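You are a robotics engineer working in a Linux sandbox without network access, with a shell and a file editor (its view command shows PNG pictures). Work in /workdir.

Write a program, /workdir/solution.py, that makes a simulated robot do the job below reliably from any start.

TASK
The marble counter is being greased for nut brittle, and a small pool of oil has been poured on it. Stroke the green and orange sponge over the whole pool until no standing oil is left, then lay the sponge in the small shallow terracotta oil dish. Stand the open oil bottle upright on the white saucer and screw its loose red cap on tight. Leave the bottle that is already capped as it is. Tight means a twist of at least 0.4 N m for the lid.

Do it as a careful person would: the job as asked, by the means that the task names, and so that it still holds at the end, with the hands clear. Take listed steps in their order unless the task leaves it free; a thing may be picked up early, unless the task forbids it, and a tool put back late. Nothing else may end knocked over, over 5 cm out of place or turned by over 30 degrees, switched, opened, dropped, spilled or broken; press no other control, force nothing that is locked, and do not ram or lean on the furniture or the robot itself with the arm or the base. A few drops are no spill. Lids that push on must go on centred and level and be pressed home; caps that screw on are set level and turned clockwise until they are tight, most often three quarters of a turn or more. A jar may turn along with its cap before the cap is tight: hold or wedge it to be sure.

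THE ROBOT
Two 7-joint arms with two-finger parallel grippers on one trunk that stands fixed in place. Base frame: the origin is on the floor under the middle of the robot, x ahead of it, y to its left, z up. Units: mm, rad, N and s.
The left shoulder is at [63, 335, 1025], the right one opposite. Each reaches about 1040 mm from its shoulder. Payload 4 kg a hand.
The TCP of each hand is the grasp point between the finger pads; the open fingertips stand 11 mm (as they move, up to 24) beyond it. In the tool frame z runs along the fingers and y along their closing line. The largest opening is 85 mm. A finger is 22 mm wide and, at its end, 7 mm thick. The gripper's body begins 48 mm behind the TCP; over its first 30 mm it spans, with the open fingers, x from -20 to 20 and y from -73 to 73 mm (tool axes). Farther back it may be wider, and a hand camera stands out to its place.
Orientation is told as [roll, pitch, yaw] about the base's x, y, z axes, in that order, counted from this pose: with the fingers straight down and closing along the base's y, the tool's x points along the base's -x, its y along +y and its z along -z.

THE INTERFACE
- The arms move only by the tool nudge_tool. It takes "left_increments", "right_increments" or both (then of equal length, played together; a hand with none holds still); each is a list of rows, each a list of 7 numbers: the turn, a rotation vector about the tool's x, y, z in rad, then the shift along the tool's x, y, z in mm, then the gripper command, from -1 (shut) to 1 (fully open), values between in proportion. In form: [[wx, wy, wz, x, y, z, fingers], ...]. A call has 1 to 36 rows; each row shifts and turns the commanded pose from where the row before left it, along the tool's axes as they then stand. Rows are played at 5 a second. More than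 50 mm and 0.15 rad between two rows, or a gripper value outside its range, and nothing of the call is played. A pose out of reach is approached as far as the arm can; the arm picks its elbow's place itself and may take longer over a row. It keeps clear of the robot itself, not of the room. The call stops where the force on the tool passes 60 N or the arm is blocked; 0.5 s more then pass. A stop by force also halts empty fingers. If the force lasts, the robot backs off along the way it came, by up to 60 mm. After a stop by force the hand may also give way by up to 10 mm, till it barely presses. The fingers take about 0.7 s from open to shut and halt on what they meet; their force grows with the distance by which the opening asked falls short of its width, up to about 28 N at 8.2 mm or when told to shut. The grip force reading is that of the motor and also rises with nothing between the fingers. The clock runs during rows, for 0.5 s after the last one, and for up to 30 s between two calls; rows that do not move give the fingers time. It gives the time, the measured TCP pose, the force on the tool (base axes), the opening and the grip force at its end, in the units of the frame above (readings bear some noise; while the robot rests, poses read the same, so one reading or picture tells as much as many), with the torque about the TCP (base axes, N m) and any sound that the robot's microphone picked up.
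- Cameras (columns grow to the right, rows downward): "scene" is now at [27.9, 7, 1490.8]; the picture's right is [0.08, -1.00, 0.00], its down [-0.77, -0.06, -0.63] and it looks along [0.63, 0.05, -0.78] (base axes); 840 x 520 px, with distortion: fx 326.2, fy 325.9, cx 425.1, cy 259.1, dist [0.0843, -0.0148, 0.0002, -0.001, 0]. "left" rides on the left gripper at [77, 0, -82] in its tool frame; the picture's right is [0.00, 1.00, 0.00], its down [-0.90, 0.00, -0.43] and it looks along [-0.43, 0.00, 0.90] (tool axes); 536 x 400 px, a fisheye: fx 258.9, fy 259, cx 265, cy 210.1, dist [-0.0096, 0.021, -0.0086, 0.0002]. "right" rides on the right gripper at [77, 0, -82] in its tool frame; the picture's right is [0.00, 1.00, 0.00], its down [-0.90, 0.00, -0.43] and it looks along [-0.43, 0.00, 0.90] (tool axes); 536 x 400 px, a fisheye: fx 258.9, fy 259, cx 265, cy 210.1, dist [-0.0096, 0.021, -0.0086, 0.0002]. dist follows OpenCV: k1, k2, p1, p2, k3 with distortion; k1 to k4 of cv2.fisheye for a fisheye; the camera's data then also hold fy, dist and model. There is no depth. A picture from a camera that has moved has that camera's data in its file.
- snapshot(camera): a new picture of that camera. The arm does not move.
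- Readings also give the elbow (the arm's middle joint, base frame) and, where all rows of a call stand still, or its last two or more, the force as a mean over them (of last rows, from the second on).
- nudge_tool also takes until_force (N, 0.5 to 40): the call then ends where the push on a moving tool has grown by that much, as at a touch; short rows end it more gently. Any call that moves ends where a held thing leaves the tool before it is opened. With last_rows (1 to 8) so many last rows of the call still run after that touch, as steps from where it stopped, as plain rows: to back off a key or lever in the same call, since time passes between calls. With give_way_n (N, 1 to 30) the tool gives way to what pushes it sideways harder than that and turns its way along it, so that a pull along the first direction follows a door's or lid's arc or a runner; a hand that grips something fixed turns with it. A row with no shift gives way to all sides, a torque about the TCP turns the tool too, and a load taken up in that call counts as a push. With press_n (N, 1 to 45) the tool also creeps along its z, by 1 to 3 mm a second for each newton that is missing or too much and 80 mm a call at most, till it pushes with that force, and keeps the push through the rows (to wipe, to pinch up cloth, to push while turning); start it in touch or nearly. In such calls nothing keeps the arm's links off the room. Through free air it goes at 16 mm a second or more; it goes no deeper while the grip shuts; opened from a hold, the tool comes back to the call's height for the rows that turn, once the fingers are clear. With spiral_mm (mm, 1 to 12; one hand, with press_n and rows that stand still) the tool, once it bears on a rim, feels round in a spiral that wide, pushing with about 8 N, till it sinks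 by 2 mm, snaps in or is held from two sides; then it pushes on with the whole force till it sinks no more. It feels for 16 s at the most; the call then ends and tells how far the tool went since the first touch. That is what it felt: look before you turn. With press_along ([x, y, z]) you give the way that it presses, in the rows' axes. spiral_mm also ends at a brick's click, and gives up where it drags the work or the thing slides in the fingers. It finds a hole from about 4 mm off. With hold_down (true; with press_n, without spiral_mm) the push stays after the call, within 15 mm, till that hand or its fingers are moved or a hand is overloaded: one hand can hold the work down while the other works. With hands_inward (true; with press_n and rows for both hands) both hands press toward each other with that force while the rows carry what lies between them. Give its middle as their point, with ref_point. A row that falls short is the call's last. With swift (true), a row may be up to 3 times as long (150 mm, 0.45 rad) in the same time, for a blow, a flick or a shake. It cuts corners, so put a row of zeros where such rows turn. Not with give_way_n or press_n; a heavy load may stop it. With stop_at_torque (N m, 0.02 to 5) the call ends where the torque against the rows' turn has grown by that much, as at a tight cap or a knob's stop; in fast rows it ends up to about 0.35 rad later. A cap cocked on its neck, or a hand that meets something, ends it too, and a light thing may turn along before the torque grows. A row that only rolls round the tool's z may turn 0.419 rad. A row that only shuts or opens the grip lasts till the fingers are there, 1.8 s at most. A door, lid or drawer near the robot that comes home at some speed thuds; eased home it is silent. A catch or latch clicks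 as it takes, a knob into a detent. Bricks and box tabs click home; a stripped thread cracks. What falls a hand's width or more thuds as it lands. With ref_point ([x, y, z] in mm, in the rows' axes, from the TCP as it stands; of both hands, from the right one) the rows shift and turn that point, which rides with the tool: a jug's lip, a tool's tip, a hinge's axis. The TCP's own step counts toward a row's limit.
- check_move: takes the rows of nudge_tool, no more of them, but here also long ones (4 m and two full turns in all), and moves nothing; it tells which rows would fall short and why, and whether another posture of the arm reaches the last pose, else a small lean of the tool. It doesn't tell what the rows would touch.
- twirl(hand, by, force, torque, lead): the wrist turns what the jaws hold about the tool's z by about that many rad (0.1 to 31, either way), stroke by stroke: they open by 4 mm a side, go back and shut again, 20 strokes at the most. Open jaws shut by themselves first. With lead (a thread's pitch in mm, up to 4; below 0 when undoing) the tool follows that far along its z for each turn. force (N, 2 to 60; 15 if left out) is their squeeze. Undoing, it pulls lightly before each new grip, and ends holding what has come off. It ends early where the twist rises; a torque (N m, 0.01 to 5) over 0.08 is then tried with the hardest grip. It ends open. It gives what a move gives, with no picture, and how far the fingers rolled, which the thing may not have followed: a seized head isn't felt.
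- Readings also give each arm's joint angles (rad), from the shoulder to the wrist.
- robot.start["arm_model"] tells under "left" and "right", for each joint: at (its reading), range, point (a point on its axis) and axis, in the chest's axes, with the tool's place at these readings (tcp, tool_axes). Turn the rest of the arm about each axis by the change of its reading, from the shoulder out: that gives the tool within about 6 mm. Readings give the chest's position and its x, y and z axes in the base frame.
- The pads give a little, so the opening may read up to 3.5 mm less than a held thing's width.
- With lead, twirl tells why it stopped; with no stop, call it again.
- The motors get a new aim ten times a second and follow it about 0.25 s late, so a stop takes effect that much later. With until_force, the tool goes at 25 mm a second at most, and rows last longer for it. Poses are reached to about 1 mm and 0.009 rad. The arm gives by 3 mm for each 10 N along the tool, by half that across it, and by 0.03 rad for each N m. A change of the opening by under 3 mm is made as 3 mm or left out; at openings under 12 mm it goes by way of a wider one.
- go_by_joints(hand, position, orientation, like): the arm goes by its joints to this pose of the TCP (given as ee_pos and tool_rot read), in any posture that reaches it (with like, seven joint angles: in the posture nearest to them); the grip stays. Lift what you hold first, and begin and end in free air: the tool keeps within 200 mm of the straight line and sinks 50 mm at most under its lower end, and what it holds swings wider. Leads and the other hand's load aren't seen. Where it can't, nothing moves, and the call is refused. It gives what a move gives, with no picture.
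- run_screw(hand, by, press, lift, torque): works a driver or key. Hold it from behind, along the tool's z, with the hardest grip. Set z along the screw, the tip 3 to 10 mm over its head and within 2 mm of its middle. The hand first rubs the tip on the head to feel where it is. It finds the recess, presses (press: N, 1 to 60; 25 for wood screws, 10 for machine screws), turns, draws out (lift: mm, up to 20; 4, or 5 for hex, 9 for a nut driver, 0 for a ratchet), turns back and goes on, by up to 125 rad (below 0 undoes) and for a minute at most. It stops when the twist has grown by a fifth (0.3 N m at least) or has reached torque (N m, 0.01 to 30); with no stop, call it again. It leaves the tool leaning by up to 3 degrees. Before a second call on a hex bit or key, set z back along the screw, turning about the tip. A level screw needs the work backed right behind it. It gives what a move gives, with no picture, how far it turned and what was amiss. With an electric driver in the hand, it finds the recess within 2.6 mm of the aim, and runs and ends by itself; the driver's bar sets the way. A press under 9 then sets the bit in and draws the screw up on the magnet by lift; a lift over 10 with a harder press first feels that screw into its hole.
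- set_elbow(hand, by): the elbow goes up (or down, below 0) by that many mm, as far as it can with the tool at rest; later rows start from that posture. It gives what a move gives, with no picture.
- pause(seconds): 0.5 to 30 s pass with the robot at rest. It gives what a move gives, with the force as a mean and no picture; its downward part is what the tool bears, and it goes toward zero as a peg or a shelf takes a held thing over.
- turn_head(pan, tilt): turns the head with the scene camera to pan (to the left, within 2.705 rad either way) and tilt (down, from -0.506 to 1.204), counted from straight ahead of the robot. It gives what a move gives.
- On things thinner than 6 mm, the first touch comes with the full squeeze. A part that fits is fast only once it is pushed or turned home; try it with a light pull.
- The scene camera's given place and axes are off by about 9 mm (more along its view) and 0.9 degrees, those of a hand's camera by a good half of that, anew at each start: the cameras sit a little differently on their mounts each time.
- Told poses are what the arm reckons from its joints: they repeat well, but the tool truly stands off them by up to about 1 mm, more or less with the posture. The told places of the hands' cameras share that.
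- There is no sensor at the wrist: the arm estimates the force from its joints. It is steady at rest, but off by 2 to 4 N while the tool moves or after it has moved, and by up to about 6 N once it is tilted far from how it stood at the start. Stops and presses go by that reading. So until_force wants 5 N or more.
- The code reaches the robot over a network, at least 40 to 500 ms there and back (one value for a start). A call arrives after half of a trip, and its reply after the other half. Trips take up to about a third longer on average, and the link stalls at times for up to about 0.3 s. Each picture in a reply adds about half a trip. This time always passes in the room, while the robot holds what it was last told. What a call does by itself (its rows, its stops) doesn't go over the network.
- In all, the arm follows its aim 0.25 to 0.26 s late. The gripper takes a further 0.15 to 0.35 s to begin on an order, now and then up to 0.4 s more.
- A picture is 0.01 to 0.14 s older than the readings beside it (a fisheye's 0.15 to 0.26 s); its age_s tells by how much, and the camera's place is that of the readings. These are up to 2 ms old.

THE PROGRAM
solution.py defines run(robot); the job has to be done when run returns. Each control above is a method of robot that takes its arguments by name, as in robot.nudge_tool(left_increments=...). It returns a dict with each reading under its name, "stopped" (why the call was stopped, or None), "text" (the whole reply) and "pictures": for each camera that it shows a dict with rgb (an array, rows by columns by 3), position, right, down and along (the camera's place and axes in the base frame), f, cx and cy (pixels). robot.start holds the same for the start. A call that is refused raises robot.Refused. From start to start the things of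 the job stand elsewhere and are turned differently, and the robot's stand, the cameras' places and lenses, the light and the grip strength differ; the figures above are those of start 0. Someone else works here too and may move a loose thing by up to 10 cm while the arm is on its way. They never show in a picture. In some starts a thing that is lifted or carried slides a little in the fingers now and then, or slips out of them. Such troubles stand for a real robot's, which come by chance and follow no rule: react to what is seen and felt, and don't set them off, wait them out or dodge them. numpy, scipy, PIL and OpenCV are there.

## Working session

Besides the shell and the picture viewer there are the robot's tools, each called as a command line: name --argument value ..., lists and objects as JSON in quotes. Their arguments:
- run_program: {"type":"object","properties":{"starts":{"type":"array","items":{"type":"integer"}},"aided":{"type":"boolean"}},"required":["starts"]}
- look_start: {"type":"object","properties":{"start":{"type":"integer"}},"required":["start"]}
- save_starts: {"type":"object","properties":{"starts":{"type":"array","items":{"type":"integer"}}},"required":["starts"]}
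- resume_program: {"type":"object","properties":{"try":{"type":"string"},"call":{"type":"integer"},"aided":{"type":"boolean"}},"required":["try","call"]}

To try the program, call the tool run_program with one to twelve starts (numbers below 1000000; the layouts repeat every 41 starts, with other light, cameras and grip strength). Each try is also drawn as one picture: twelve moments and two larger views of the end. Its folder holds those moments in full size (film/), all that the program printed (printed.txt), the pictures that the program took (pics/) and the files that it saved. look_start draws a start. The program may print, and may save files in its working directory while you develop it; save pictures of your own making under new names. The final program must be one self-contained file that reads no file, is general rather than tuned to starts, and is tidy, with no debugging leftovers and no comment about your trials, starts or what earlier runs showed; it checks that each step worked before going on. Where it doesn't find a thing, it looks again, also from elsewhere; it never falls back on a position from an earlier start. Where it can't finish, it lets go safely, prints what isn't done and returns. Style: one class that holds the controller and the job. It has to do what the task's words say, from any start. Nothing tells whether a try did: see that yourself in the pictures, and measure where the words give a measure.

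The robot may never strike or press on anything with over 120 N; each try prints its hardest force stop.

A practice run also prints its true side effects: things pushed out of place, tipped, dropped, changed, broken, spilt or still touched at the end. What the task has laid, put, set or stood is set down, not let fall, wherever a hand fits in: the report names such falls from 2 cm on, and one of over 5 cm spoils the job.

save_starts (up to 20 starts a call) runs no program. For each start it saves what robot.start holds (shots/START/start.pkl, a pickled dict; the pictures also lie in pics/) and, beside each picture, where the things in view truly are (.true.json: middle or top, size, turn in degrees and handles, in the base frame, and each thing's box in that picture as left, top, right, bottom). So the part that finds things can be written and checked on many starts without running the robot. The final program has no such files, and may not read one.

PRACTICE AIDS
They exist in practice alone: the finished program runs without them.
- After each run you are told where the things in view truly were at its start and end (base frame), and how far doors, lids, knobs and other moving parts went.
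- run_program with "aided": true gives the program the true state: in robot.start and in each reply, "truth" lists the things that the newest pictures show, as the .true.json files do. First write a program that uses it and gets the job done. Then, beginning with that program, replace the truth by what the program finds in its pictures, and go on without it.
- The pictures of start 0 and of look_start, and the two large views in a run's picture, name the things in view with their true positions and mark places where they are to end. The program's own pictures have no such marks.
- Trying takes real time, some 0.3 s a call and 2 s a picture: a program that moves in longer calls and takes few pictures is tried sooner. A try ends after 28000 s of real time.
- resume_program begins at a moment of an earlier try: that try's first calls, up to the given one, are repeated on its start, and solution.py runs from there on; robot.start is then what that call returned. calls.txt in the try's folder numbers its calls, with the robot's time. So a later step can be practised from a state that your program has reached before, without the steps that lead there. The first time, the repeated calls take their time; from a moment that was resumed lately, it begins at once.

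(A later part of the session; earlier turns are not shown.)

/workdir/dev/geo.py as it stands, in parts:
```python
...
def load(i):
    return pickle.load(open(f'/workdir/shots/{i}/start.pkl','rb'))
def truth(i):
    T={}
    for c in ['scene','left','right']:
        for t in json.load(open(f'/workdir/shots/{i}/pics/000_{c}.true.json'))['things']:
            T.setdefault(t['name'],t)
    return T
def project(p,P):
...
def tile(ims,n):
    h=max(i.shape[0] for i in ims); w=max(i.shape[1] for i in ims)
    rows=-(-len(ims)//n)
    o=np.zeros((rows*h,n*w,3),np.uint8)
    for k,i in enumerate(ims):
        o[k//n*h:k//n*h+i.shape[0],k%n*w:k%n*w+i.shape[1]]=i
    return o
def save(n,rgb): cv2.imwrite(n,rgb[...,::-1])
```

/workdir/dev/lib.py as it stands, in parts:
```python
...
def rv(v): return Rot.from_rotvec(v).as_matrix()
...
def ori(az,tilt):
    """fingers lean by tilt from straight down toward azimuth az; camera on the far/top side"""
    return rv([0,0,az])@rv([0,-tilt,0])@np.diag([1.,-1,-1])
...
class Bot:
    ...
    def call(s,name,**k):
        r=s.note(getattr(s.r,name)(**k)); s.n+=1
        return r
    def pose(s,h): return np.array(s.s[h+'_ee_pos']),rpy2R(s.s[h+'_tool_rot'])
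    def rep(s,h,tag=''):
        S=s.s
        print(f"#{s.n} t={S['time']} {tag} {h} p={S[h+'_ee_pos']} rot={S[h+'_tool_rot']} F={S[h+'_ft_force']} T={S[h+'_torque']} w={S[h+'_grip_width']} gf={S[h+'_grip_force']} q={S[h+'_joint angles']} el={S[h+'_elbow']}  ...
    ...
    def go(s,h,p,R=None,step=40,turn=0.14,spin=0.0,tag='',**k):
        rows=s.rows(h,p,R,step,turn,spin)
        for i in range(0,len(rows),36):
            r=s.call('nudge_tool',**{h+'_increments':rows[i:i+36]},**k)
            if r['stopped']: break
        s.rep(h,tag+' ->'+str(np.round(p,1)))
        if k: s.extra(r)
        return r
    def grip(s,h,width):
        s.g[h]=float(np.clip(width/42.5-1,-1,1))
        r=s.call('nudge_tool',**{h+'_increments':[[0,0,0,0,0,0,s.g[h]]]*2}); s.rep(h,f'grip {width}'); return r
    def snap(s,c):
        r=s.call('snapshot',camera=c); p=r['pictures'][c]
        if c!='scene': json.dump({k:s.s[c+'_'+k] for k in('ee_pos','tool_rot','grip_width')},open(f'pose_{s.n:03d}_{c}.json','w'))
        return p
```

run_program --starts '[13]' --aided true

```text
start 13: the program ran to its end; ended at 51 s after 33 calls; force stops 0; side effects: none; picture: runs/005_start13/film.png
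truly, at the start (base frame, mm): polishing pad middle [552.0, -110.0, 946.0]; board oil dish middle [623.0, 78.0, 941.0], turned -97.0 degrees; oil bottle middle [960.0, 60.0, 1029.0], turned 121.0 degrees; saucer middle [398.0, -79.0, 938.0], turned 6.0 degrees; hob front left knob middle [440.0, 210.0, 950.0], turned to 0.0 degrees (shut 0.0, open 160.0); hob back left knob middle [560.0, 210.0, 950.0], turned to 0.0 degrees (shut 0.0, open 160.0); curtain ring middle [282.0, 171.0, 870.0], slid to 0.0 (shut 0.0, open 160.0); curtain ring middle [282.0, 35.0, 870.0], slid to 0.0 (shut 0.0, open 80.0); curtain ring middle [282.0, 262.0, 870.0], slid to 0.0 (shut 0.0, open 241.0); lid middle [670.0, -100.0, 938.0], turned -90.0 degrees; hob back right knob middle [680.0, 210.0, 950.0], turned to 0.0 degrees (shut 0.0, open 160.0)
truly, at the end (base frame, mm): polishing pad middle [552.0, -110.0, 946.0]; board oil dish middle [623.0, 78.0, 941.0], turned -97.0 degrees; oil bottle middle [960.0, 60.0, 1029.0], turned 121.0 degrees; saucer middle [398.0, -79.0, 938.0], turned 6.0 degrees; lid middle [787.0, 86.0, 1123.0], turned -80.0 degrees; vinegar bottle middle [787.0, 86.0, 1029.0], turned -80.0 degrees; hob front right knob middle [800.0, 210.0, 950.0], turned to 0.0 degrees (shut 0.0, open 160.0); pestle middle [884.0, -102.0, 1046.0], turned -78.0 degrees; stone mortar middle [875.0, -65.0, 988.0], turned -90.0 degrees; hob back right knob middle [680.0, 210.0, 950.0], turned to 0.0 degrees (shut 0.0, open 160.0); strip light switch middle [973.0, -225.0, 1298.0], turned to -10.0 degrees (shut -10.0, open 10.0); lid middle [670.0, -100.0, 938.0], turned -90.0 degrees; hob back left knob middle [560.0, 210.0, 950.0], turned to 0.0 degrees (shut 0.0, open 160.0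); oven isolator switch middle [973.0, -265.0, 1298.0], turned to 10.0 degrees (shut -10.0, open 10.0)
truly, parts that move: hob front left knob turns from 0 (shut) to 160 (open) degrees: 0 at the start, 0 to 0 on the way, 0 at the end; hob back left knob turns from 0 (shut) to 160 (open) degrees: 0 at the start, 0 to 0 on the way, 0 at the end; curtain ring slides from 0 (shut) to 160 (open) mm: 0 at the start, 0 to 0 on the way, 0 at the end; curtain ring slides from 0 (shut) to 80 (open) mm: 0 at the start, 0 to 0 on the way, 0 at the end; curtain ring slides from 0 (shut) to 241 (open) mm: 0 at the start, 0 to 0 on the way, 0 at the end; hob back right knob turns from 0 (shut) to 160 (open) degrees: 0 at the start, 0 to 0 on the way, 0 at the end; curtain ring slides from 0 (shut) to 481 (open) mm: 0 at the start, 0 to 0 on the way, 0 at the end; curtain ring slides from 0 (shut) to 321 (open) mm: 0 at the start, 0 to 0 on the way, 0 at the end
02, -0.005, 3.138] F=[-0.3, 0.0, -0.8] T=[0.07, -0.23, 0.31] w=85.1 gf=0.1 q=[0.674, 0.426, 0.086, 1.367, -0.04, 1.354, -0.592] el=[200.2, -224.9, 1408.1] stop=None
#15 t=28.1  ->[ 560  -50 1100] right p=[560.7, -49.2, 1101.3] rot=[-0.002, 0.435, 3.14] F=[1.9, -2.4, -1.3] T=[0.1, 0.28, 0.27] w=85.1 gf=0.1 q=[0.749, 0.368, 0.157, 1.318, 0.209, 1.108, -0.672] el=[174.9, -230.0, 1417.0] stop=None
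#17 t=30.2  ->[ 650  -60 1200] right p=[649.5, -60.5, 1198.9] rot=[0.005, 0.958, -2.786] F=[2.4, -1.2, -1.8] T=[-0.02, 0.0, 0.64] w=85.1 gf=0.0 q=[0.539, 0.208, 0.08, 1.553, 0.194, 0.435, -0.25] el=[138.0, -290.1, 1435.9] stop=None
#19 t=32.2  ->[ 780  -30 1220] right p=[780.4, -30.4, 1221.0] rot=[0.002, 1.138, -2.705] F=[2.8, 0.0, -1.0] T=[-0.28, -0.14, 0.57] w=85.1 gf=0.1 q=[0.281, 0.473, -0.145, 1.26, 0.023, 0.276, 0.047] el=[245.0, -281.9, 1400.1] stop=None
#21 t=35.0  ->[ 780 -130 1180] right p=[779.7, -127.5, 1180.2] rot=[-0.009, 1.313, -2.449] F=[2.6, 0.7, -1.5] T=[-0.22, -0.39, 0.49] w=85.1 gf=0.0 q=[-0.595, 0.815, -1.189, 1.468, -0.084, 0.087, 0.859] el=[305.1, -506.9, 1317.0] stop=None
#23 t=38.9  ->[ 450 -400 1240] right p=[449.7, -400.4, 1241.0] rot=[0.003, 0.52, -2.62] F=[1.9, -2.8, -0.1] T=[0.18, 0.34, 0.47] w=85.1 gf=0.0 q=[-1.976, 0.168, -1.684, 1.368, -0.213, 1.435, 0.833] el=[23.1, -383.9, 1441.0] stop=None
#24 t=41.6  ->[ 480   80 1100] left p=[480.4, 79.5, 1098.7] rot=[-0.002, 0.255, 2.621] F=[0.2, -0.2, 0.0] T=[-0.08, -0.16, 0.13] w=85.1 gf=0.0 q=[0.461, 0.241, -0.101, 1.445, 0.037, 1.201, -0.047] el=[152.1, 289.8, 1434.1] stop=None
#26 t=44.0  ->[ 650  150 1220] left p=[650.3, 150.4, 1219.5] rot=[0.007, 1.049, 2.971] F=[-0.1, -2.2, -0.5] T=[0.18, 0.02, 0.32] w=85.1 gf=0.1 q=[0.464, 0.105, 0.094, 1.688, 0.494, 0.349, -0.578] el=[103.1, 315.1, 1443.1] stop=None
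#28 t=46.8  ->[ 780  250 1150] left p=[779.6, 252.3, 1151.2] rot=[-0.003, 1.393, 2.62] F=[0.4, -1.4, -1.3] T=[0.15, -0.19, 0.38] w=85.1 gf=0.1 q=[-0.822, 0.848, -1.189, 1.66, 0.611, -0.171, 0.213] el=[265.0, 565.0, 1308.0] stop=None
#30 t=49.3  ->[ 780  150 1220] left p=[778.7, 148.0, 1219.7] rot=[-0.003, 1.225, 2.873] F=[-0.1, -0.4, -0.9] T=[0.14, -0.19, 0.12] w=85.1 gf=0.2 q=[0.173, 0.368, -0.086, 1.504, 0.0, 0.045, 0.035] el=[210.1, 308.9, 1416.9] stop=None
#32 t=50.7  ->[ 850  120 1200] left p=[851.0, 120.3, 1200.3] rot=[-0.005, 1.225, 2.871] F=[-0.8, -1.6, -0.2] T=[0.12, -0.17, 0.39] w=85.1 gf=0.0 q=[0.239, 0.559, -0.026, 1.26, -0.002, 0.099, 0.019] el=[276.9, 283.0, 1382.0] stop=None
```

```bash
cd /workdir/dev; cat >> geo.py <<'E'
import glob
def pic(f):
    p=json.load(open(f[:-4]+'.json')); p['rgb']=cv2.imread(f)[...,::-1].copy(); p['file']=f
    for k in('position','right','down','along','dist'): p[k]=np.array(p[k],float)
    return p
def rundir(r): return glob.glob(f'/workdir/runs/{int(r):03d}_*')[0]
def pics(r,pat='*'): return [pic(f) for f in sorted(glob.glob(f'{rundir(r)}/pics/{pat}.png'))]
def sheet(ps,n=3,out='/tmp/a.png',k=1):
    ims=[]
    for p in ps:
        im=p['rgb'].copy()
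        if k!=1: im=cv2.resize(im,None,fx=k,fy=k,interpolation=cv2.INTER_AREA if k<1 else cv2.INTER_CUBIC)
        cv2.putText(im,p['file'].split('/')[-1][:-4],(5,18),0,0.6,(255,255,0),1); ims.append(im)
    save(out,tile(ims,n))
E
python3 -c "
from geo import *
ps=[p for p in pics(5) if 'scene' not in p['file'] and '000' not in p['file']]
sheet(ps[:9]); sheet(ps[9:],out='/tmp/b.png')
"; ls ../runs/005_start13/pics | head -5
```

```text
000_left.json
000_left.png
000_right.json
000_right.png
000_scene.json
```

View /tmp/a.png

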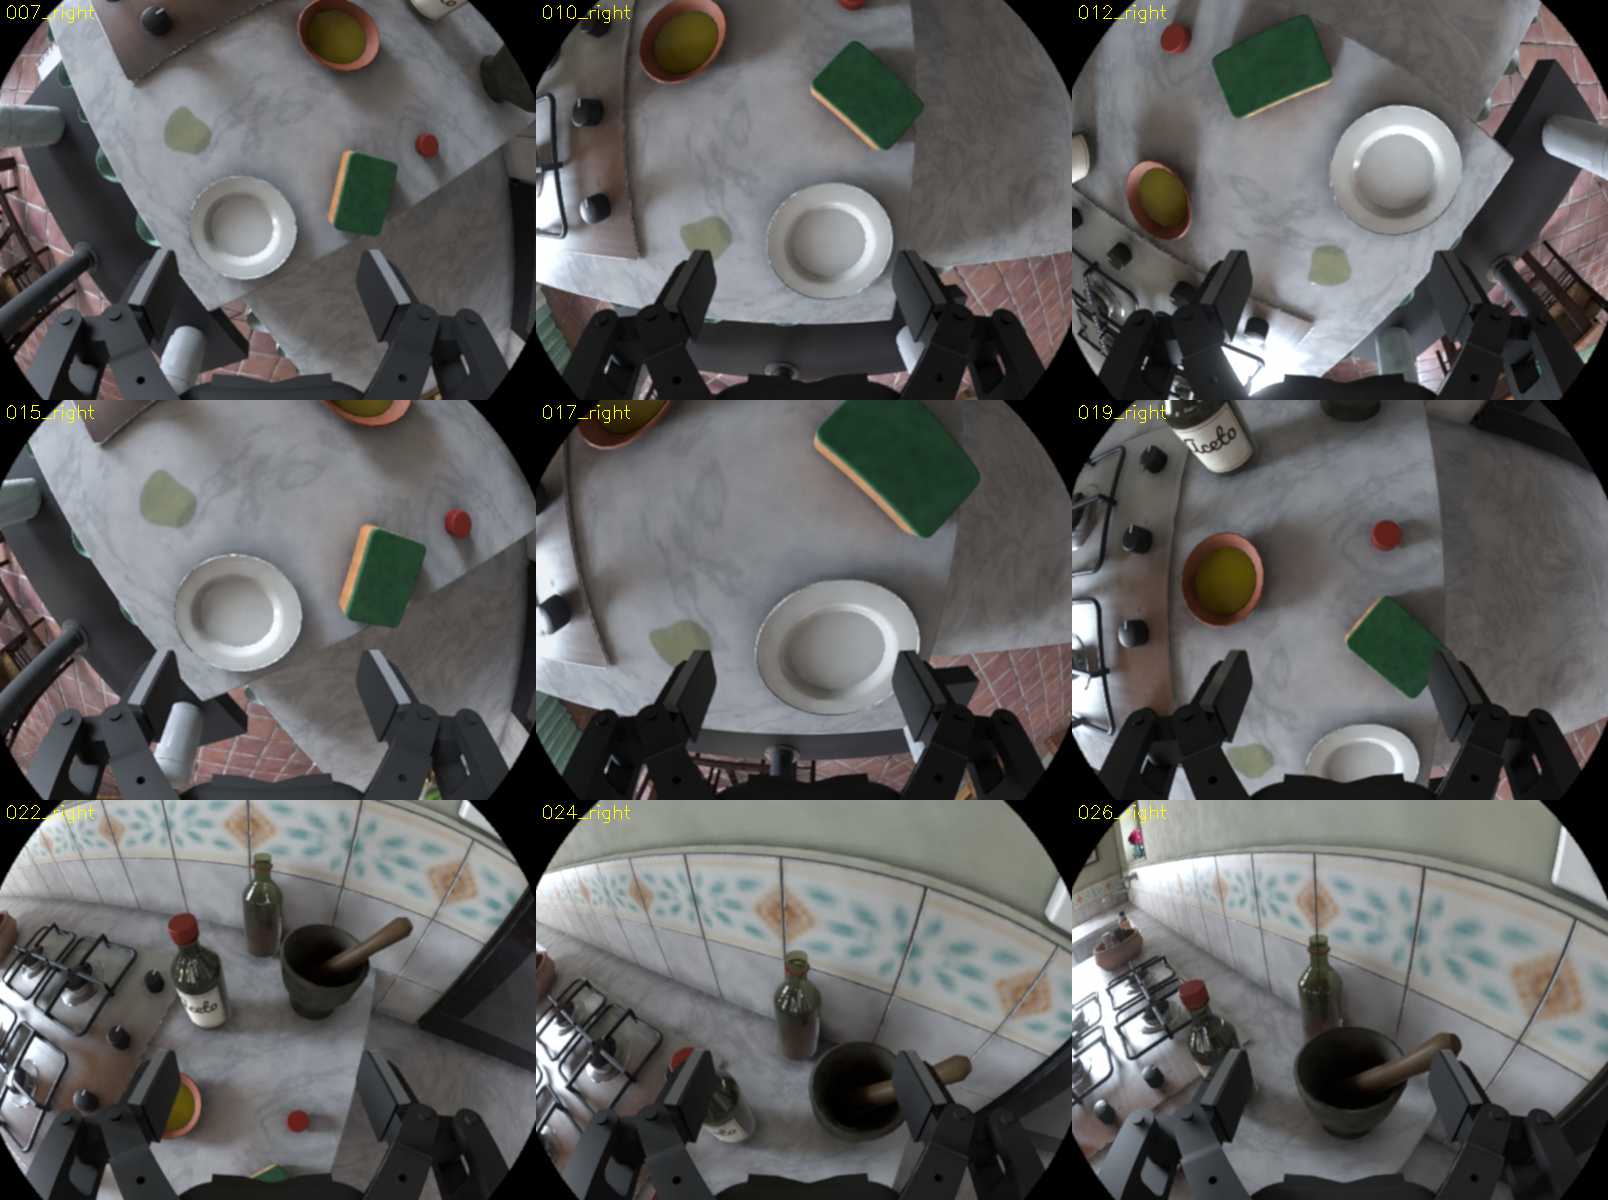

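View /tmp/b.png

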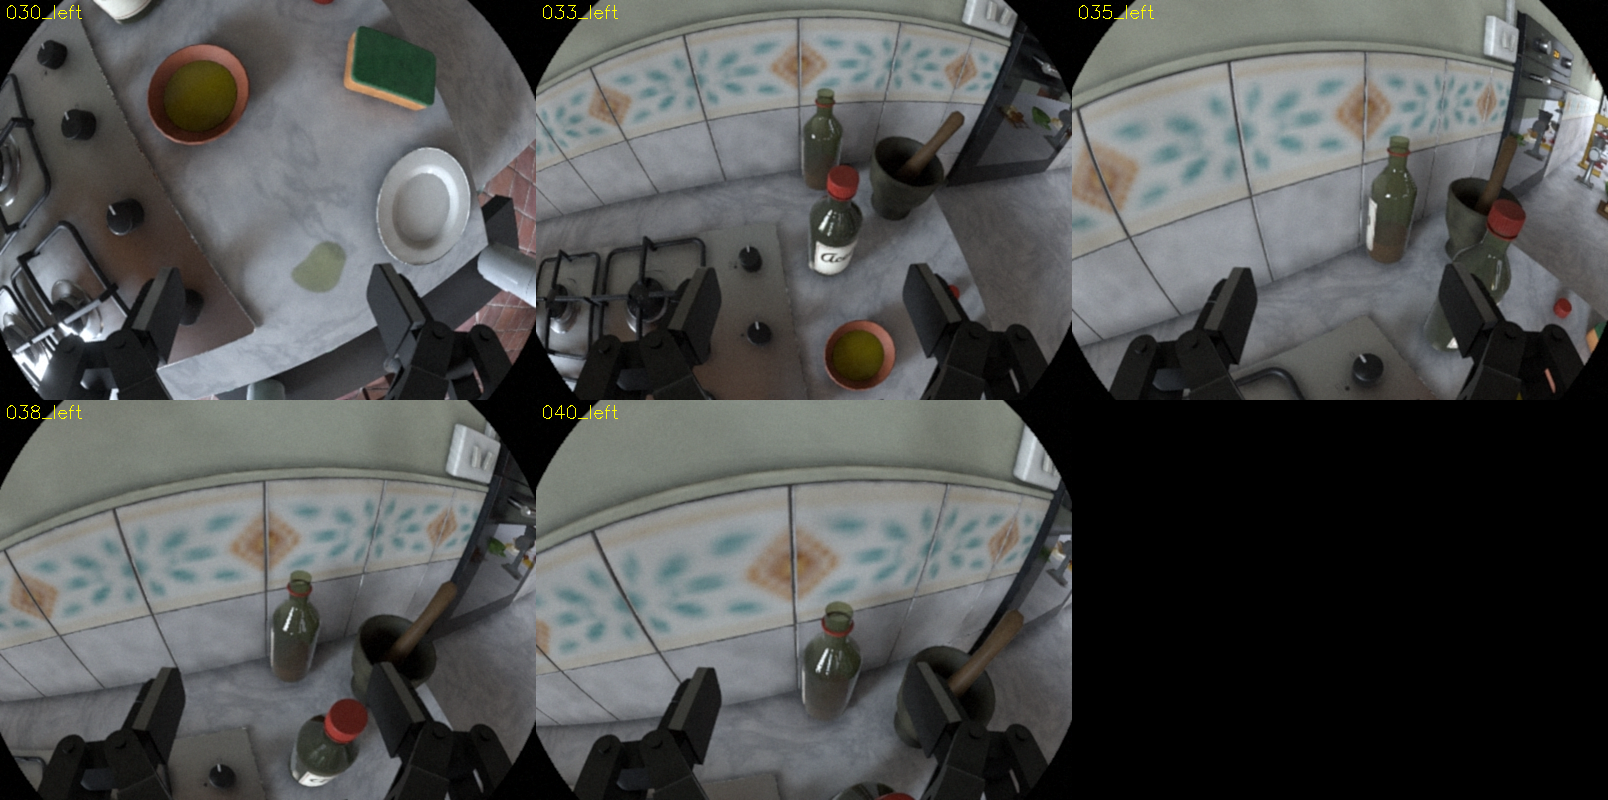

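```bash
cd /workdir/dev; cat > calib.py <<'E'
from geo import *
from lib import rv, lg
from scipy.optimize import least_squares
from itertools import combinations
Z=930.
def corrected(p,x):
    R=np.array([p['right'],p['down'],p['along']]).T
    q=dict(p); q['position']=p['position']+R@x[:3]; R=R@rv(x[3:]/200)
    q['right'],q['down'],q['along']=R.T
    return q
def rays(p,uv):
    uv=np.asarray(uv,float).reshape(-1,1,2); K=np.array([[p['f'],0,p['cx']],[0,p['fy'],p['cy']],[0,0,1]])
    n=(cv2.fisheye.undistortPoints(uv,K,p['dist']) if p['model']=='fisheye' else cv2.undistortPoints(uv,K,p['dist']))[:,0]
    d=np.c_[n,np.ones(len(n))]@np.array([p['right'],p['down'],p['along']])
    return d/np.linalg.norm(d,axis=1)[:,None]
def plane(p,uv,z):
    d=rays(p,uv); return p['position']+d*((z-p['position'][2])/d[:,2])[:,None]
def ortho(p,x0,y0,n,res,z):
    g=np.arange(n)*res
    X,Y=np.meshgrid(x0+g,y0+g,indexing='ij'); P=np.stack([X,Y,np.full_like(X,z)],-1)
    uv=project(p,P).astype(np.float32)
    return cv2.remap(p['rgb'],uv[...,0],uv[...,1],cv2.INTER_LINEAR),uv
def texture(p,x0,y0,n,res):
    im,uv=ortho(p,x0,y0,n,res,Z); im=im.astype(np.float32); g=im.mean(2)
    ok=(uv[...,0]>3)&(uv[...,0]<532)&(uv[...,1]>3)&(uv[...,1]<396)&(np.hypot(uv[...,0]-p['cx'],uv[...,1]-p['cy'])<250)
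    ok&=~((uv[...,1]>235)&(np.abs(uv[...,0]-p['cx'])>70))&(uv[...,1]<360)
    ok&=(im.max(2)-im.min(2)<0.25*g)&(g>0.5*np.median(g[ok]))
    L=np.log(g+5); w=ok.astype(np.float32)
    hp=cv2.GaussianBlur(L,(0,0),1.0)-cv2.GaussianBlur(L*w,(0,0),6)/(cv2.GaussianBlur(w,(0,0),6)+1e-6)
    return np.clip(hp,-.08,.08)*w,ok,uv
def calibrate(ps,c,x=None,verbose=True):
    x=np.zeros(6) if x is None else x; n=400;res=1.0;x0,y0=c[0]-200,c[1]-200;h=16
    for S in (16,4):
        T=[texture(corrected(p,x),x0,y0,n,res) for p in ps]; M=[]
        for a,b in combinations(range(len(ps)),2):
            A,oa,ua=T[a];B,ob,ub=T[b]; m=[]
            for i in range(h+S,n-h-S,16):
                for j in range(h+S,n-h-S,16):
                    if not oa[i-h:i+h+1,j-h:j+h+1].all() or not ob[i-h:i+h+1,j-h:j+h+1].all(): continue
                    r=cv2.matchTemplate(B[i-h-S:i+h+S+1,j-h-S:j+h+S+1],A[i-h:i+h+1,j-h:j+h+1],cv2.TM_CCOEFF_NORMED)
                    k,l=np.unravel_index(r.argmax(),r.shape)
                    if r[k,l]<0.7 or min(k,l)==0 or max(k,l)==2*S: continue
                    dk=(r[k+1,l]-r[k-1,l])/2/(2*r[k,l]-r[k+1,l]-r[k-1,l]+1e-9); dl=(r[k,l+1]-r[k,l-1])/2/(2*r[k,l]-r[k,l+1]-r[k,l-1]+1e-9)
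                    m.append([*ua[i,j],*project(corrected(ps[b],x),[x0+(i+k-S+dk)*res,y0+(j+l-S+dl)*res,Z])])
            if m: M.append((a,b,np.array(m)))
        def f(x):
            q=[corrected(p,x) for p in ps]
            return np.concatenate([(plane(q[a],m[:,:2],Z)-plane(q[b],m[:,2:],Z))[:,:2].ravel() for a,b,m in M]+[x*0.05])
        for fs in (3,0.7):
            x=least_squares(f,x,loss='cauchy',f_scale=fs).x
        e=np.abs(f(x))
        if verbose: print(S,[len(m) for _,_,m in M],np.round(x,2),'med',np.median(e).round(2),'inl',(e<1).mean().round(2))
    return x
if __name__=='__main__':
    ps=pics(5,'0[01]*right')[1:]
    print([p['file'][-13:] for p in ps])
    x=calibrate(ps,[480,0])
    for idx in [(0,1,2),(1,2,3),(2,3,5),(0,2,4),(2,3),(0,2,5)]:
        print(idx);calibrate([ps[i] for i in idx],[480,0])
    q=[corrected(p,x) for p in ps]
    save('/tmp/a.png',tile([np.clip(128+1500*texture(p,280,-200,400,1)[0],0,255).astype(np.uint8)[...,None].repeat(3,2) for p in q],3))
E
time python3 calib.py
```

```text
['007_right.png', '010_right.png', '012_right.png', '015_right.png', '017_right.png', '019_right.png']
16 [183, 192, 247, 135, 69, 136, 168, 164, 72, 183, 100, 51, 128, 65, 44] [-2.91  2.29  4.6  -0.23  0.96 -0.87] med 4.78 inl 0.27
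4 [192, 185, 260, 114, 76, 123, 156, 140, 82, 169, 78, 53, 97, 76, 44] [-2.03  3.45  2.91  0.22  0.45 -0.83] med 3.39 inl 0.35
(0, 1, 2)
16 [183, 192, 136] [-17.46 -34.6  279.51 119.37  53.73  87.69] med 5.13 inl 0.2
4 [] [0. 0. 0. 0. 0. 0.] med 0.0 inl 1.0
(1, 2, 3)
16 [136, 168, 183] [-2.74  3.78  2.43  0.42  0.79 -0.33] med 6.97 inl 0.3
4 [123, 156, 166] [-2.23  4.05  2.35  0.48  0.55 -0.82] med 3.34 inl 0.37
(2, 3, 5)
16 [183, 51, 65] [-2.74  3.    7.86  0.4   0.9  -0.96] med 7.63 inl 0.29
4 [155, 13, 15] [-1.89  3.23  8.95  0.61  0.09  0.52] med 3.24 inl 0.4
(0, 2, 4)
16 [192, 135, 100] [-13.07  -0.88  26.6   -0.93  11.78 -28.02] med 5.69 inl 0.26
4 [128, 53, 62] [-14.93  -0.31  30.37  -0.36  12.99 -27.36] med 3.43 inl 0.33
(2, 3)
16 [183] [-6.0000e-02 -3.8440e+01  2.6011e+02  3.0000e-02  1.0000e-02  0.0000e+00] med 0.01 inl 0.99
4 [] [ 0. -0. -0.  0.  0.  0.] med 0.0 inl 1.0
(0, 2, 5)
16 [192, 69, 51] [-5.11  2.8  10.04  0.32  2.37 -0.9 ] med 5.72 inl 0.3
4 [168, 18, 11] [-3.51  3.16  9.73  0.4   1.24  0.51] med 3.31 inl 0.38
numpy/_core/fromnumeric.py:3860: RuntimeWarning: Mean of empty slice.
  return _methods._mean(a, axis=axis, dtype=dtype,
numpy/_core/_methods.py:144: RuntimeWarning: invalid value encountered in divide
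  ret = ret.dtype.type(ret / rcount)

real	0m8.610s
user	0m6.329s
sys	0m0.478s
```

View /tmp/a.png

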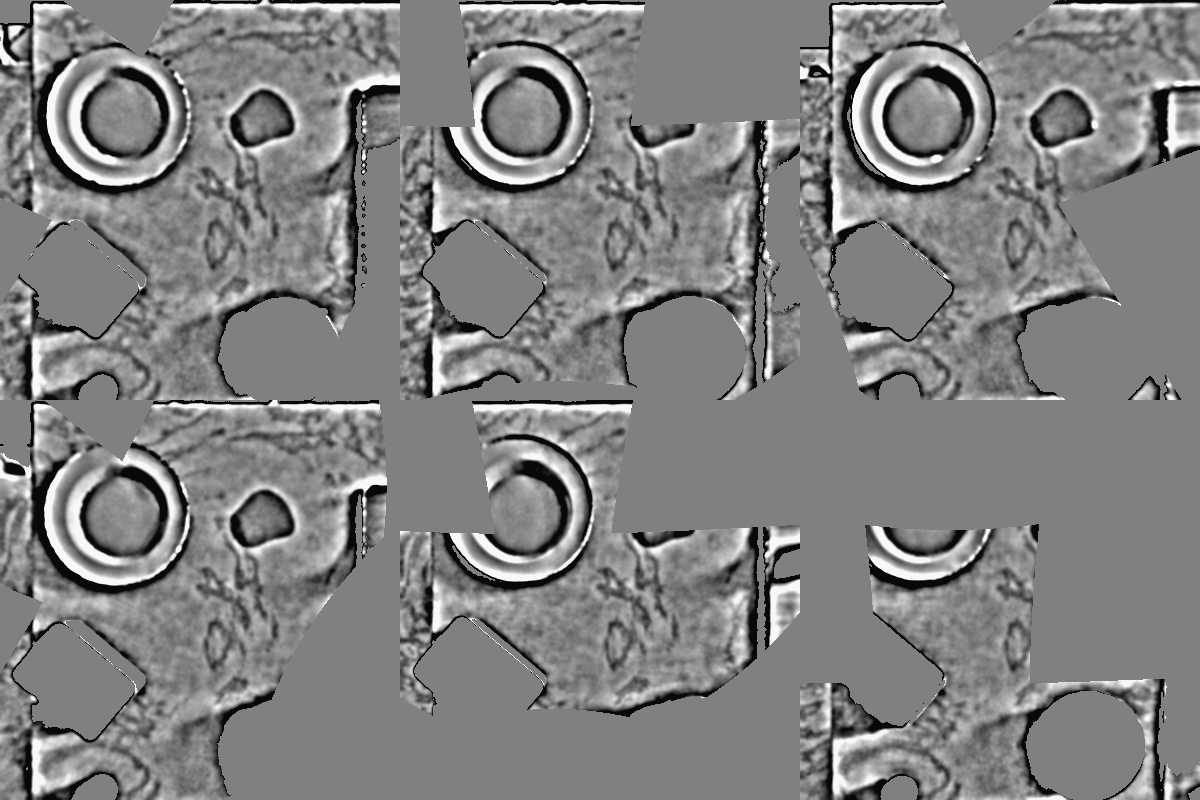

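```bash
cd /workdir/dev; cat > calib2.py <<'E'
from calib import *
def calibrate(ps,c,keep,x=None,verbose=True):
    x=np.zeros(6) if x is None else x; n=400;res=1.0;x0,y0=c[0]-200,c[1]-200;h=12
    g=np.arange(n)*res; X,Y=np.meshgrid(x0+g,y0+g,indexing='ij'); K=keep(X,Y)
    for S in (20,4):
        T=[texture(corrected(p,x),x0,y0,n,res) for p in ps]; M=[]
        for a,b in combinations(range(len(ps)),2):
            A,oa,ua=T[a];B,ob,ub=T[b]; m=[]
            ok=cv2.erode((oa&ob&K).astype(np.uint8),np.ones((2*h+1,2*h+1),np.uint8)); e=h+S+1
            ok[:e]=0;ok[-e:]=0;ok[:,:e]=0;ok[:,-e:]=0
            pts=cv2.goodFeaturesToTrack(A,60,0.001,10,mask=ok,blockSize=15)
            for j,i in ([] if pts is None else pts[:,0].astype(int)):
                    r=cv2.matchTemplate(B[i-h-S:i+h+S+1,j-h-S:j+h+S+1],A[i-h:i+h+1,j-h:j+h+1],cv2.TM_CCOEFF_NORMED)
                    k,l=np.unravel_index(r.argmax(),r.shape)
                    if r[k,l]<0.7 or min(k,l)==0 or max(k,l)==2*S: continue
                    dk=(r[k+1,l]-r[k-1,l])/2/(2*r[k,l]-r[k+1,l]-r[k-1,l]+1e-9); dl=(r[k,l+1]-r[k,l-1])/2/(2*r[k,l]-r[k,l+1]-r[k,l-1]+1e-9)
                    m.append([*ua[i,j],*project(corrected(ps[b],x),[x0+(i+k-S+dk)*res,y0+(j+l-S+dl)*res,Z])])
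            if m: M.append((a,b,np.array(m)))
        def f(x):
            q=[corrected(p,x) for p in ps]
            return np.concatenate([(project(q[b],plane(q[a],m[:,:2],Z))-m[:,2:]).ravel() for a,b,m in M]+[x*0.1])
        for fs in (3,0.7):
            x=least_squares(f,x,loss='cauchy',f_scale=fs).x
        e=np.abs(f(x))
        if verbose: print(S,[len(m) for _,_,m in M],np.round(x,2),'med',np.median(e).round(2),'inl',(e<1).mean().round(2))
    return x
if __name__=='__main__':
    ps=pics(5,'0[01]*right')[1:]
    keep=lambda X,Y:(np.hypot(X-398,Y+79)>85)&(Y<150)&(Y>-130)&(X>300)
    x=calibrate(ps,[480,0],keep)
    for idx in [(0,1,2),(1,2,3),(2,3,5),(0,2,4),(2,3),(0,2,5)]:
        print(idx);calibrate([ps[i] for i in idx],[480,0],keep)
    for p in ps:
        im=p['rgb'].astype(float); m=((im[...,0]>2.2*im[...,1])&(im[...,0]>70)&(im[...,1]<1.25*im[...,2]+3)).astype(np.uint8)
        n,l,st,ce=cv2.connectedComponentsWithStats(m); k=st[1:,4].argmax()+1
        print(plane(p,ce[k],939).round(1),plane(corrected(p,x),ce[k],939).round(1))
E
time python3 calib2.py
```

```text
20 [59, 56, 60, 59, 57, 58, 58, 58, 53, 59, 54, 46, 58, 50, 32] [ 76.78 -19.7  -59.19 -16.73 -35.77   1.33] med 54.04 inl 0.03
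4 [2, 4, 2, 1] [ 71.55   1.09 -42.24  -5.17 -34.64   7.81] med 5.42 inl 0.33
(0, 1, 2)
20 [59, 56, 58] [  -0.11 -109.1   -95.15  -53.68   -1.18  -73.06] med 60.15 inl 0.04
4 [2, 3, 4] [   0.61  -80.9    -2.24  -48.14   -2.52 -103.58] med 7.12 inl 0.33
(1, 2, 3)
20 [58, 58, 59] [-210.63   77.97   -0.51   -8.43  156.42  -85.47] med 57.07 inl 0.04
4 [] [ 0. -0.  0.  0.  0.  0.] med 0.0 inl 1.0
(2, 3, 5)
20 [59, 46, 50] [ 63.67 -20.97  -3.34  -7.57 -40.99 -16.27] med 56.01 inl 0.05
4 [5] [ 0.47  1.03  0.04 -2.25 -0.11 -1.  ] med 1.7 inl 0.5
(0, 2, 4)
20 [56, 59, 54] [124.82   5.55 -47.77   2.61 -63.73  -3.98] med 59.48 inl 0.05
4 [2, 1] [  0.4    9.12 -87.92  -1.19   0.53  -1.12] med 0.11 inl 0.75
(2, 3)
20 [59] [-9.5000e-01  6.2016e+02  2.0000e-01  1.7469e+02  1.2750e+01 -2.6500e+00] med 60.42 inl 0.08
4 [] [ 0. -0.  0.  0.  0.  0.] med 0.0 inl 1.0
(0, 2, 5)
20 [56, 57, 46] [   3.47 -146.73  -74.42  -76.01  -10.3   -19.58] med 49.87 inl 0.06
4 [1] [-2.08  1.06  0.06 -1.82 -3.54 -0.36] med 0.07 inl 1.0
[[672.9 -97.9 939. ]] [[ 688.2 -123.7  939. ]]
[[ 662.9 -100.3  939. ]] [[ 680.  -146.2  939. ]]
[[ 670.5 -103.3  939. ]] [[ 701.8 -149.8  939. ]]
[[672.2 -97.4 939. ]] [[ 701.5 -128.6  939. ]]Traceback (most recent call last):
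  File "/workdir/dev/calib2.py", line 35, in <module>
    n,l,st,ce=cv2.connectedComponentsWithStats(m); k=st[1:,4].argmax()+1
                                                     ~~~~~~~~~~~~~~~^^
ValueError: attempt to get argmax of an empty sequence

real	0m3.890s
user	0m3.399s
sys	0m0.290s
```

```bash
cd /workdir/dev; python3 - <<'E'
import re
s=open('calib.py').read()
a=s.index('def rays'); b=s.index('def plane')
s=s[:a]+'''def rays(p,uv):
    uv=np.asarray(uv,float).reshape(-1,2); m=(uv-[p['cx'],p['cy']])/[p['f'],p['fy']]; k=p['dist']
    if p['model']=='fisheye':
        td=np.hypot(*m.T)+1e-9; th=td.copy()
        for _ in range(6): th=td/(1+k[0]*th**2+k[1]*th**4+k[2]*th**6+k[3]*th**8)
        d=np.c_[m*(np.sin(th)/td)[:,None],np.cos(th)]
    else:
        n=cv2.undistortPoints(np.ascontiguousarray(m[:,None]),np.eye(3),k)[:,0]; d=np.c_[n,np.ones(len(n))]
    d=d@np.array([p['right'],p['down'],p['along']])
    return d/np.linalg.norm(d,axis=1)[:,None]
'''+s[b:]
open('calib.py','w').write(s)
E
sed -i 's/for p in ps:$/for p in ps[:4]+ps[5:]:/' calib2.py; time python3 calib2.py
```

```text
20 [59, 56, 60, 59, 57, 58, 58, 58, 53, 59, 54, 46, 58, 50, 32] [-1.59  3.6   1.52  0.17  0.17 -0.76] med 0.32 inl 0.91
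4 [59, 58, 60, 59, 56, 56, 58, 60, 52, 60, 51, 49, 60, 51, 30] [-1.72  3.53  1.47  0.13  0.26 -0.71] med 0.27 inl 0.91
(0, 1, 2)
20 [59, 56, 58] [-4.12  4.27 -2.6   0.49  2.4  -5.04] med 0.22 inl 0.95
4 [58, 59, 57] [-3.93  4.49 -2.59  0.62  2.24 -4.6 ] med 0.18 inl 0.94
(1, 2, 3)
20 [58, 58, 59] [-2.44  3.88 -2.62 -0.09  0.73 -1.45] med 0.23 inl 0.94
4 [57, 57, 58] [-2.47  3.64 -1.94 -0.19  0.76 -1.39] med 0.18 inl 0.95
(2, 3, 5)
20 [59, 46, 50] [-2.14  3.54  1.14  0.09  0.42 -0.78] med 0.27 inl 0.93
4 [59, 50, 50] [-1.99  3.56  1.17  0.11  0.32 -0.73] med 0.24 inl 0.94
(0, 2, 4)
20 [56, 59, 54] [-1.21  3.96  3.09  0.42 -0.33  0.84] med 0.23 inl 0.89
4 [58, 58, 53] [-1.28  3.98  2.98  0.44 -0.26  0.84] med 0.18 inl 0.91
(2, 3)
20 [59] [-1.75  3.49  0.47 -0.03 -0.1   0.4 ] med 0.26 inl 0.94
4 [58] [-1.6   3.36  0.46 -0.13 -0.18  0.3 ] med 0.21 inl 0.96
(0, 2, 5)
20 [56, 57, 46] [-0.91  3.44  1.09  0.02 -0.28 -0.63] med 0.28 inl 0.91
4 [59, 55, 49] [-1.25  3.89  1.22  0.32 -0.08 -0.52] med 0.21 inl 0.93
[[672.9 -97.9 939. ]] [[669.9 -99.4 939. ]]
[[ 662.9 -100.3  939. ]] [[659.2 -98.  939. ]]
[[ 670.5 -103.3  939. ]] [[670.4 -98.5 939. ]]
[[672.2 -97.4 939. ]] [[669.3 -99.  939. ]]
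[[ 675.2 -102.2  939. ]] [[ 671.6 -100.2  939. ]]
real	0m4.180s
user	0m3.252s
sys	0m0.344s
```

```bash
cd /workdir/dev; cat > m1.py <<'E'
from calib import *
x=np.array([-1.72,3.53,1.47,.13,.26,-.71])
ps=[corrected(p,x) for p in pics(5,'02[246]*right')]
def side(p,c,w=60,z0=920,z1=1150,k=4):
    d=np.array(c)-p['position'][:2]; d/=np.linalg.norm(d); r=np.array([d[1],-d[0]])
    Zs,S=np.meshgrid(np.arange(z1,z0,-1/k),np.arange(-w,w,1/k),indexing='ij')
    uv=project(p,np.stack([c[0]+S*r[0],c[1]+S*r[1],Zs],-1)).astype(np.float32)
    im=cv2.remap(p['rgb'],uv[...,0],uv[...,1],cv2.INTER_CUBIC); im=np.clip(im*1.5,0,255).astype(np.uint8)
    for z in range(z0+10,z1,10):
        cv2.line(im,(0,(z1-z)*k),(12,(z1-z)*k),(255,255,0)); cv2.putText(im,str(z),(14,(z1-z)*k+4),0,0.4,(255,255,0))
        for s in range(-w+20,w,10): cv2.circle(im,((s+w)*k,(z1-z)*k),1,(0,255,255),-1)
    return im
if __name__=='__main__':
    save('/tmp/a.png',np.hstack([side(ps[2],[960,60]),side(ps[1],[960,60]),side(ps[2],[787,86])]))
    def tri(obs):
        A=np.zeros((3,3));b=np.zeros(3)
        for p,uv in obs:
            d=rays(p,uv)[0];M=np.eye(3)-np.outer(d,d);A+=M;b+=M@p['position']
        return np.linalg.solve(A,b)
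    print('pestle tip',tri([(ps[0],[404,125]),(ps[1],[963-536,267]),(ps[2],[1452-1072,246])]))
    print('wall',tri([(ps[0],[249,20]),(ps[1],[785-536,108]),(ps[2],[1317-1072,102])]))
    for z in(1046,):
        print(plane(ps[0],[[282,158],[369,158],[325,124]],z))
E
python3 m1.py
```

```text
pestle tip [ 896.69731744 -151.4149362  1119.10404146]
wall [ 999.36201609   96.72631046 1166.66884589]
[[ 845.6855505   -10.36146429 1046.        ]
 [ 894.493818   -125.18223586 1046.        ]
 [ 937.29857195  -50.08864625 1046.        ]]
```

View /tmp/a.png

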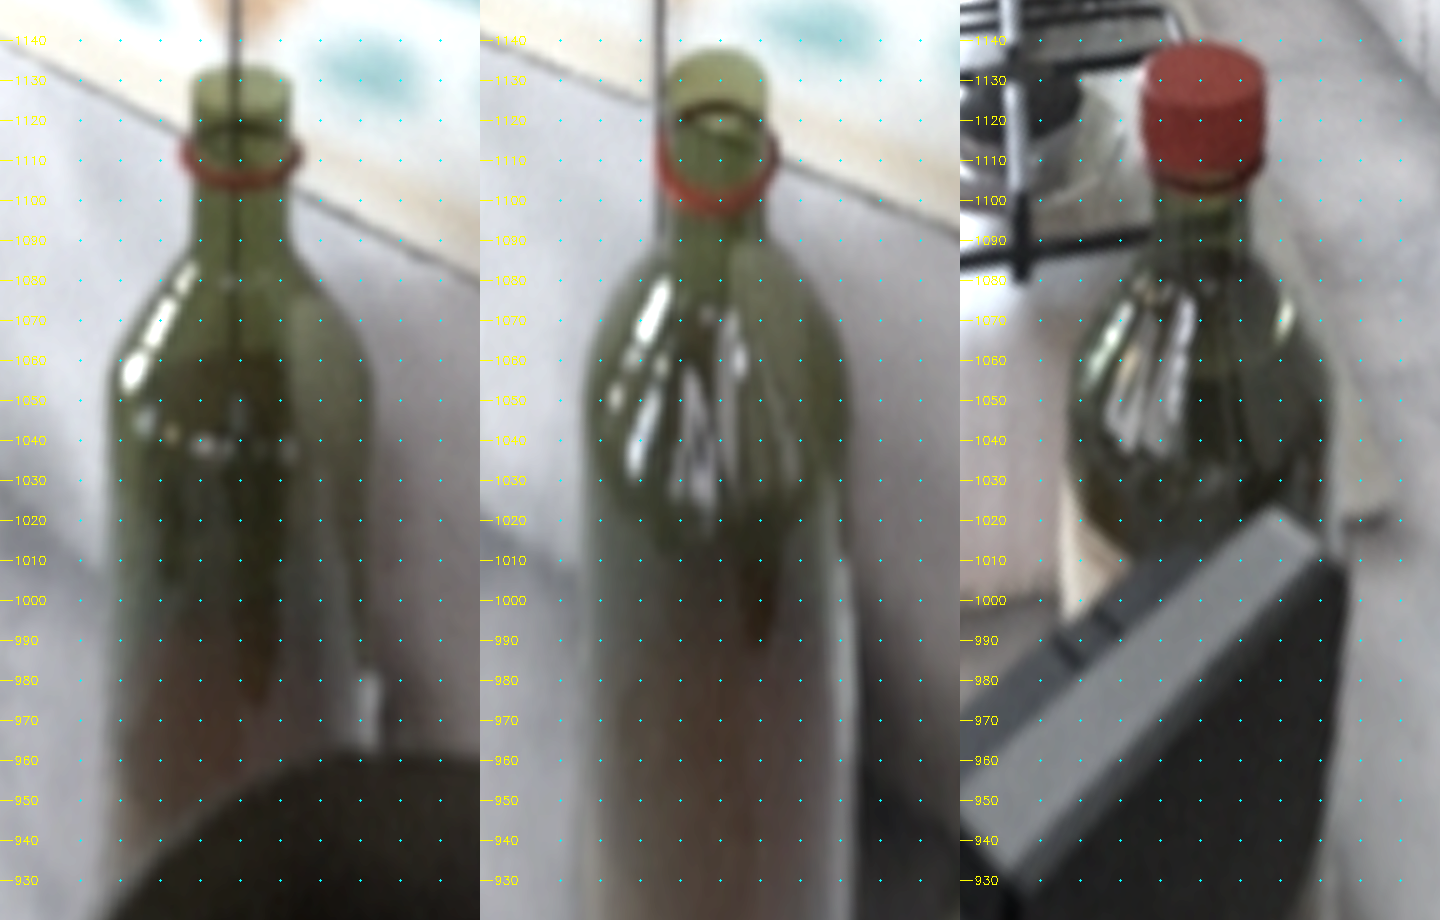

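```bash
cd /workdir; cat > solution.py <<'E'
import sys; sys.path.insert(0,'/workdir/dev')
from lib import *
def run(robot):
    b=Bot(robot); D=np.radians; h='right'
    b.go('left',[330,400,1240],ori(D(-60),D(10)),spin=D(120))
    b.go('right',[400,-200,1200],ori(D(30),D(10)),spin=D(-150))
    b.call('turn_head',pan=0.0,tilt=0.85); b.snap('scene')
    t=b.truth['polishing pad']; c=np.array(t['centre']); k=np.array(t['corners'])[:,:2]
    e=max([k[1]-k[0],k[2]-k[1]],key=np.linalg.norm); az=np.arctan(e[1]/e[0]); print('az',az)
    b.go(h,[*c[:2],1030],ori(az,D(0))); b.snap(h)
    b.go(h,[*c[:2],963],ori(az,D(0)),step=20); b.snap(h)
    for w in (62,56,50,44): b.grip(h,w)
    b.snap(h); b.snap('scene')
    b.go(h,[*c[:2],1010],step=20); b.snap(h); print(b.truth['polishing pad'])
    P=np.array([393,62.])
    b.go(h,[P[0]+70,P[1],1010],ori(0,0)); b.snap(h); b.snap('scene')
    b.go(h,[P[0]+70,P[1],972],step=20)
    b.call('pause',seconds=0.5); b.rep(h,'rest')
    for z in (966,963,961,959,957):
        b.go(h,[P[0]+70,P[1],z])
    b.snap(h); print(b.truth['polishing pad'])
    p,R=b.pose(h)
    b.go(h,[P[0]-50,P[1],p[2]],step=10,press_n=8); b.snap(h); print(b.truth['polishing pad'])
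    p,R=b.pose(h)
    b.go(h,[p[0],p[1],1010],step=20)
    b.go(h,[P[0],P[1]-60,1100]); b.snap(h); b.snap('scene')
E
sed -i 's/^def run(robot):/def run(robot):/' solution.py; cat > dev/tail.sh <<'E'
#!/bin/bash
d=$(ls -d /workdir/runs/*/ | sort | tail -1); echo $d; sed -e 's/ q=\[.*el=\[[^]]*\]//' -e 's/ stop=None//' $d/printed.txt | cut -c1-${1:-260}
E
chmod +x dev/tail.sh; cat >> solution.py <<'E'
    print(' '*3000)
E
```

```text
(no output)
```

run_program --starts '[13]' --aided true

```text
start 13: the program ran to its end; ended at 41 s after 33 calls; force stops 0; side effects: wax pad is still touched; picture: runs/006_start13/film.png
truly, at the start (base frame, mm): polishing pad middle [552.0, -110.0, 946.0]; board oil dish middle [623.0, 78.0, 941.0], turned -97.0 degrees; oil bottle middle [960.0, 60.0, 1029.0], turned 121.0 degrees; saucer middle [398.0, -79.0, 938.0], turned 6.0 degrees; hob front left knob middle [440.0, 210.0, 950.0], turned to 0.0 degrees (shut 0.0, open 160.0); hob back left knob middle [560.0, 210.0, 950.0], turned to 0.0 degrees (shut 0.0, open 160.0); curtain ring middle [282.0, 171.0, 870.0], slid to 0.0 (shut 0.0, open 160.0); curtain ring middle [282.0, 35.0, 870.0], slid to 0.0 (shut 0.0, open 80.0); curtain ring middle [282.0, 262.0, 870.0], slid to 0.0 (shut 0.0, open 241.0); lid middle [670.0, -100.0, 938.0], turned -90.0 degrees; hob back right knob middle [680.0, 210.0, 950.0], turned to 0.0 degrees (shut 0.0, open 160.0)
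truly, at the end (base frame, mm): polishing pad middle [396.0, 2.0, 1076.0]; board oil dish middle [623.0, 78.0, 941.0], turned -97.0 degrees; oil bottle middle [960.0, 60.0, 1029.0], turned 121.0 degrees; saucer middle [398.0, -79.0, 938.0], turned 6.0 degrees; curtain ring middle [282.0, 35.0, 870.0], slid to 0.0 (shut 0.0, open 80.0); hob front left knob middle [440.0, 210.0, 950.0], turned to 0.0 degrees (shut 0.0, open 160.0); hob back left knob middle [560.0, 210.0, 950.0], turned to 0.0 degrees (shut 0.0, open 160.0); curtain ring middle [282.0, 171.0, 870.0], slid to 0.0 (shut 0.0, open 160.0); lid middle [670.0, -100.0, 938.0], turned -90.0 degrees; curtain ring middle [282.0, 262.0, 870.0], slid to 0.0 (shut 0.0, open 241.0); curtain ring middle [282.0, 394.0, 870.0], slid to 0.0 (shut 0.0, open 321.0); hob back right knob middle [680.0, 210.0, 950.0], turned to 0.0 degrees (shut 0.0, open 160.0); curtain ring middle [282.0, 498.0, 870.0], slid to 0.0 (shut 0.0, open 401.0); lid middle [787.0, 86.0, 1123.0], turned -80.0 degrees; vinegar bottle middle [787.0, 86.0, 1029.0], turned -80.0 degrees; curtain ring middle [282.0, 617.0, 870.0], slid to 0.0 (shut 0.0, open 481.0)
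truly, parts that move: hob front left knob turns from 0 (shut) to 160 (open) degrees: 0 at the start, 0 to 0 on the way, 0 at the end; hob back left knob turns from 0 (shut) to 160 (open) degrees: 0 at the start, 0 to 0 on the way, 0 at the end; curtain ring slides from 0 (shut) to 160 (open) mm: 0 at the start, 0 to 0 on the way, 0 at the end; curtain ring slides from 0 (shut) to 80 (open) mm: 0 at the start, 0 to 0 on the way, 0 at the end; curtain ring slides from 0 (shut) to 241 (open) mm: 0 at the start, 0 to 0 on the way, 0 at the end; hob back right knob turns from 0 (shut) to 160 (open) degrees: 0 at the start, 0 to 0 on the way, 0 at the end; curtain ring slides from 0 (shut) to 481 (open) mm: 0 at the start, 0 to 0 on the way, 0 at the end; curtain ring slides from 0 (shut) to 321 (open) mm: 0 at the start, 0 to 0 on the way, 0 at the end
```

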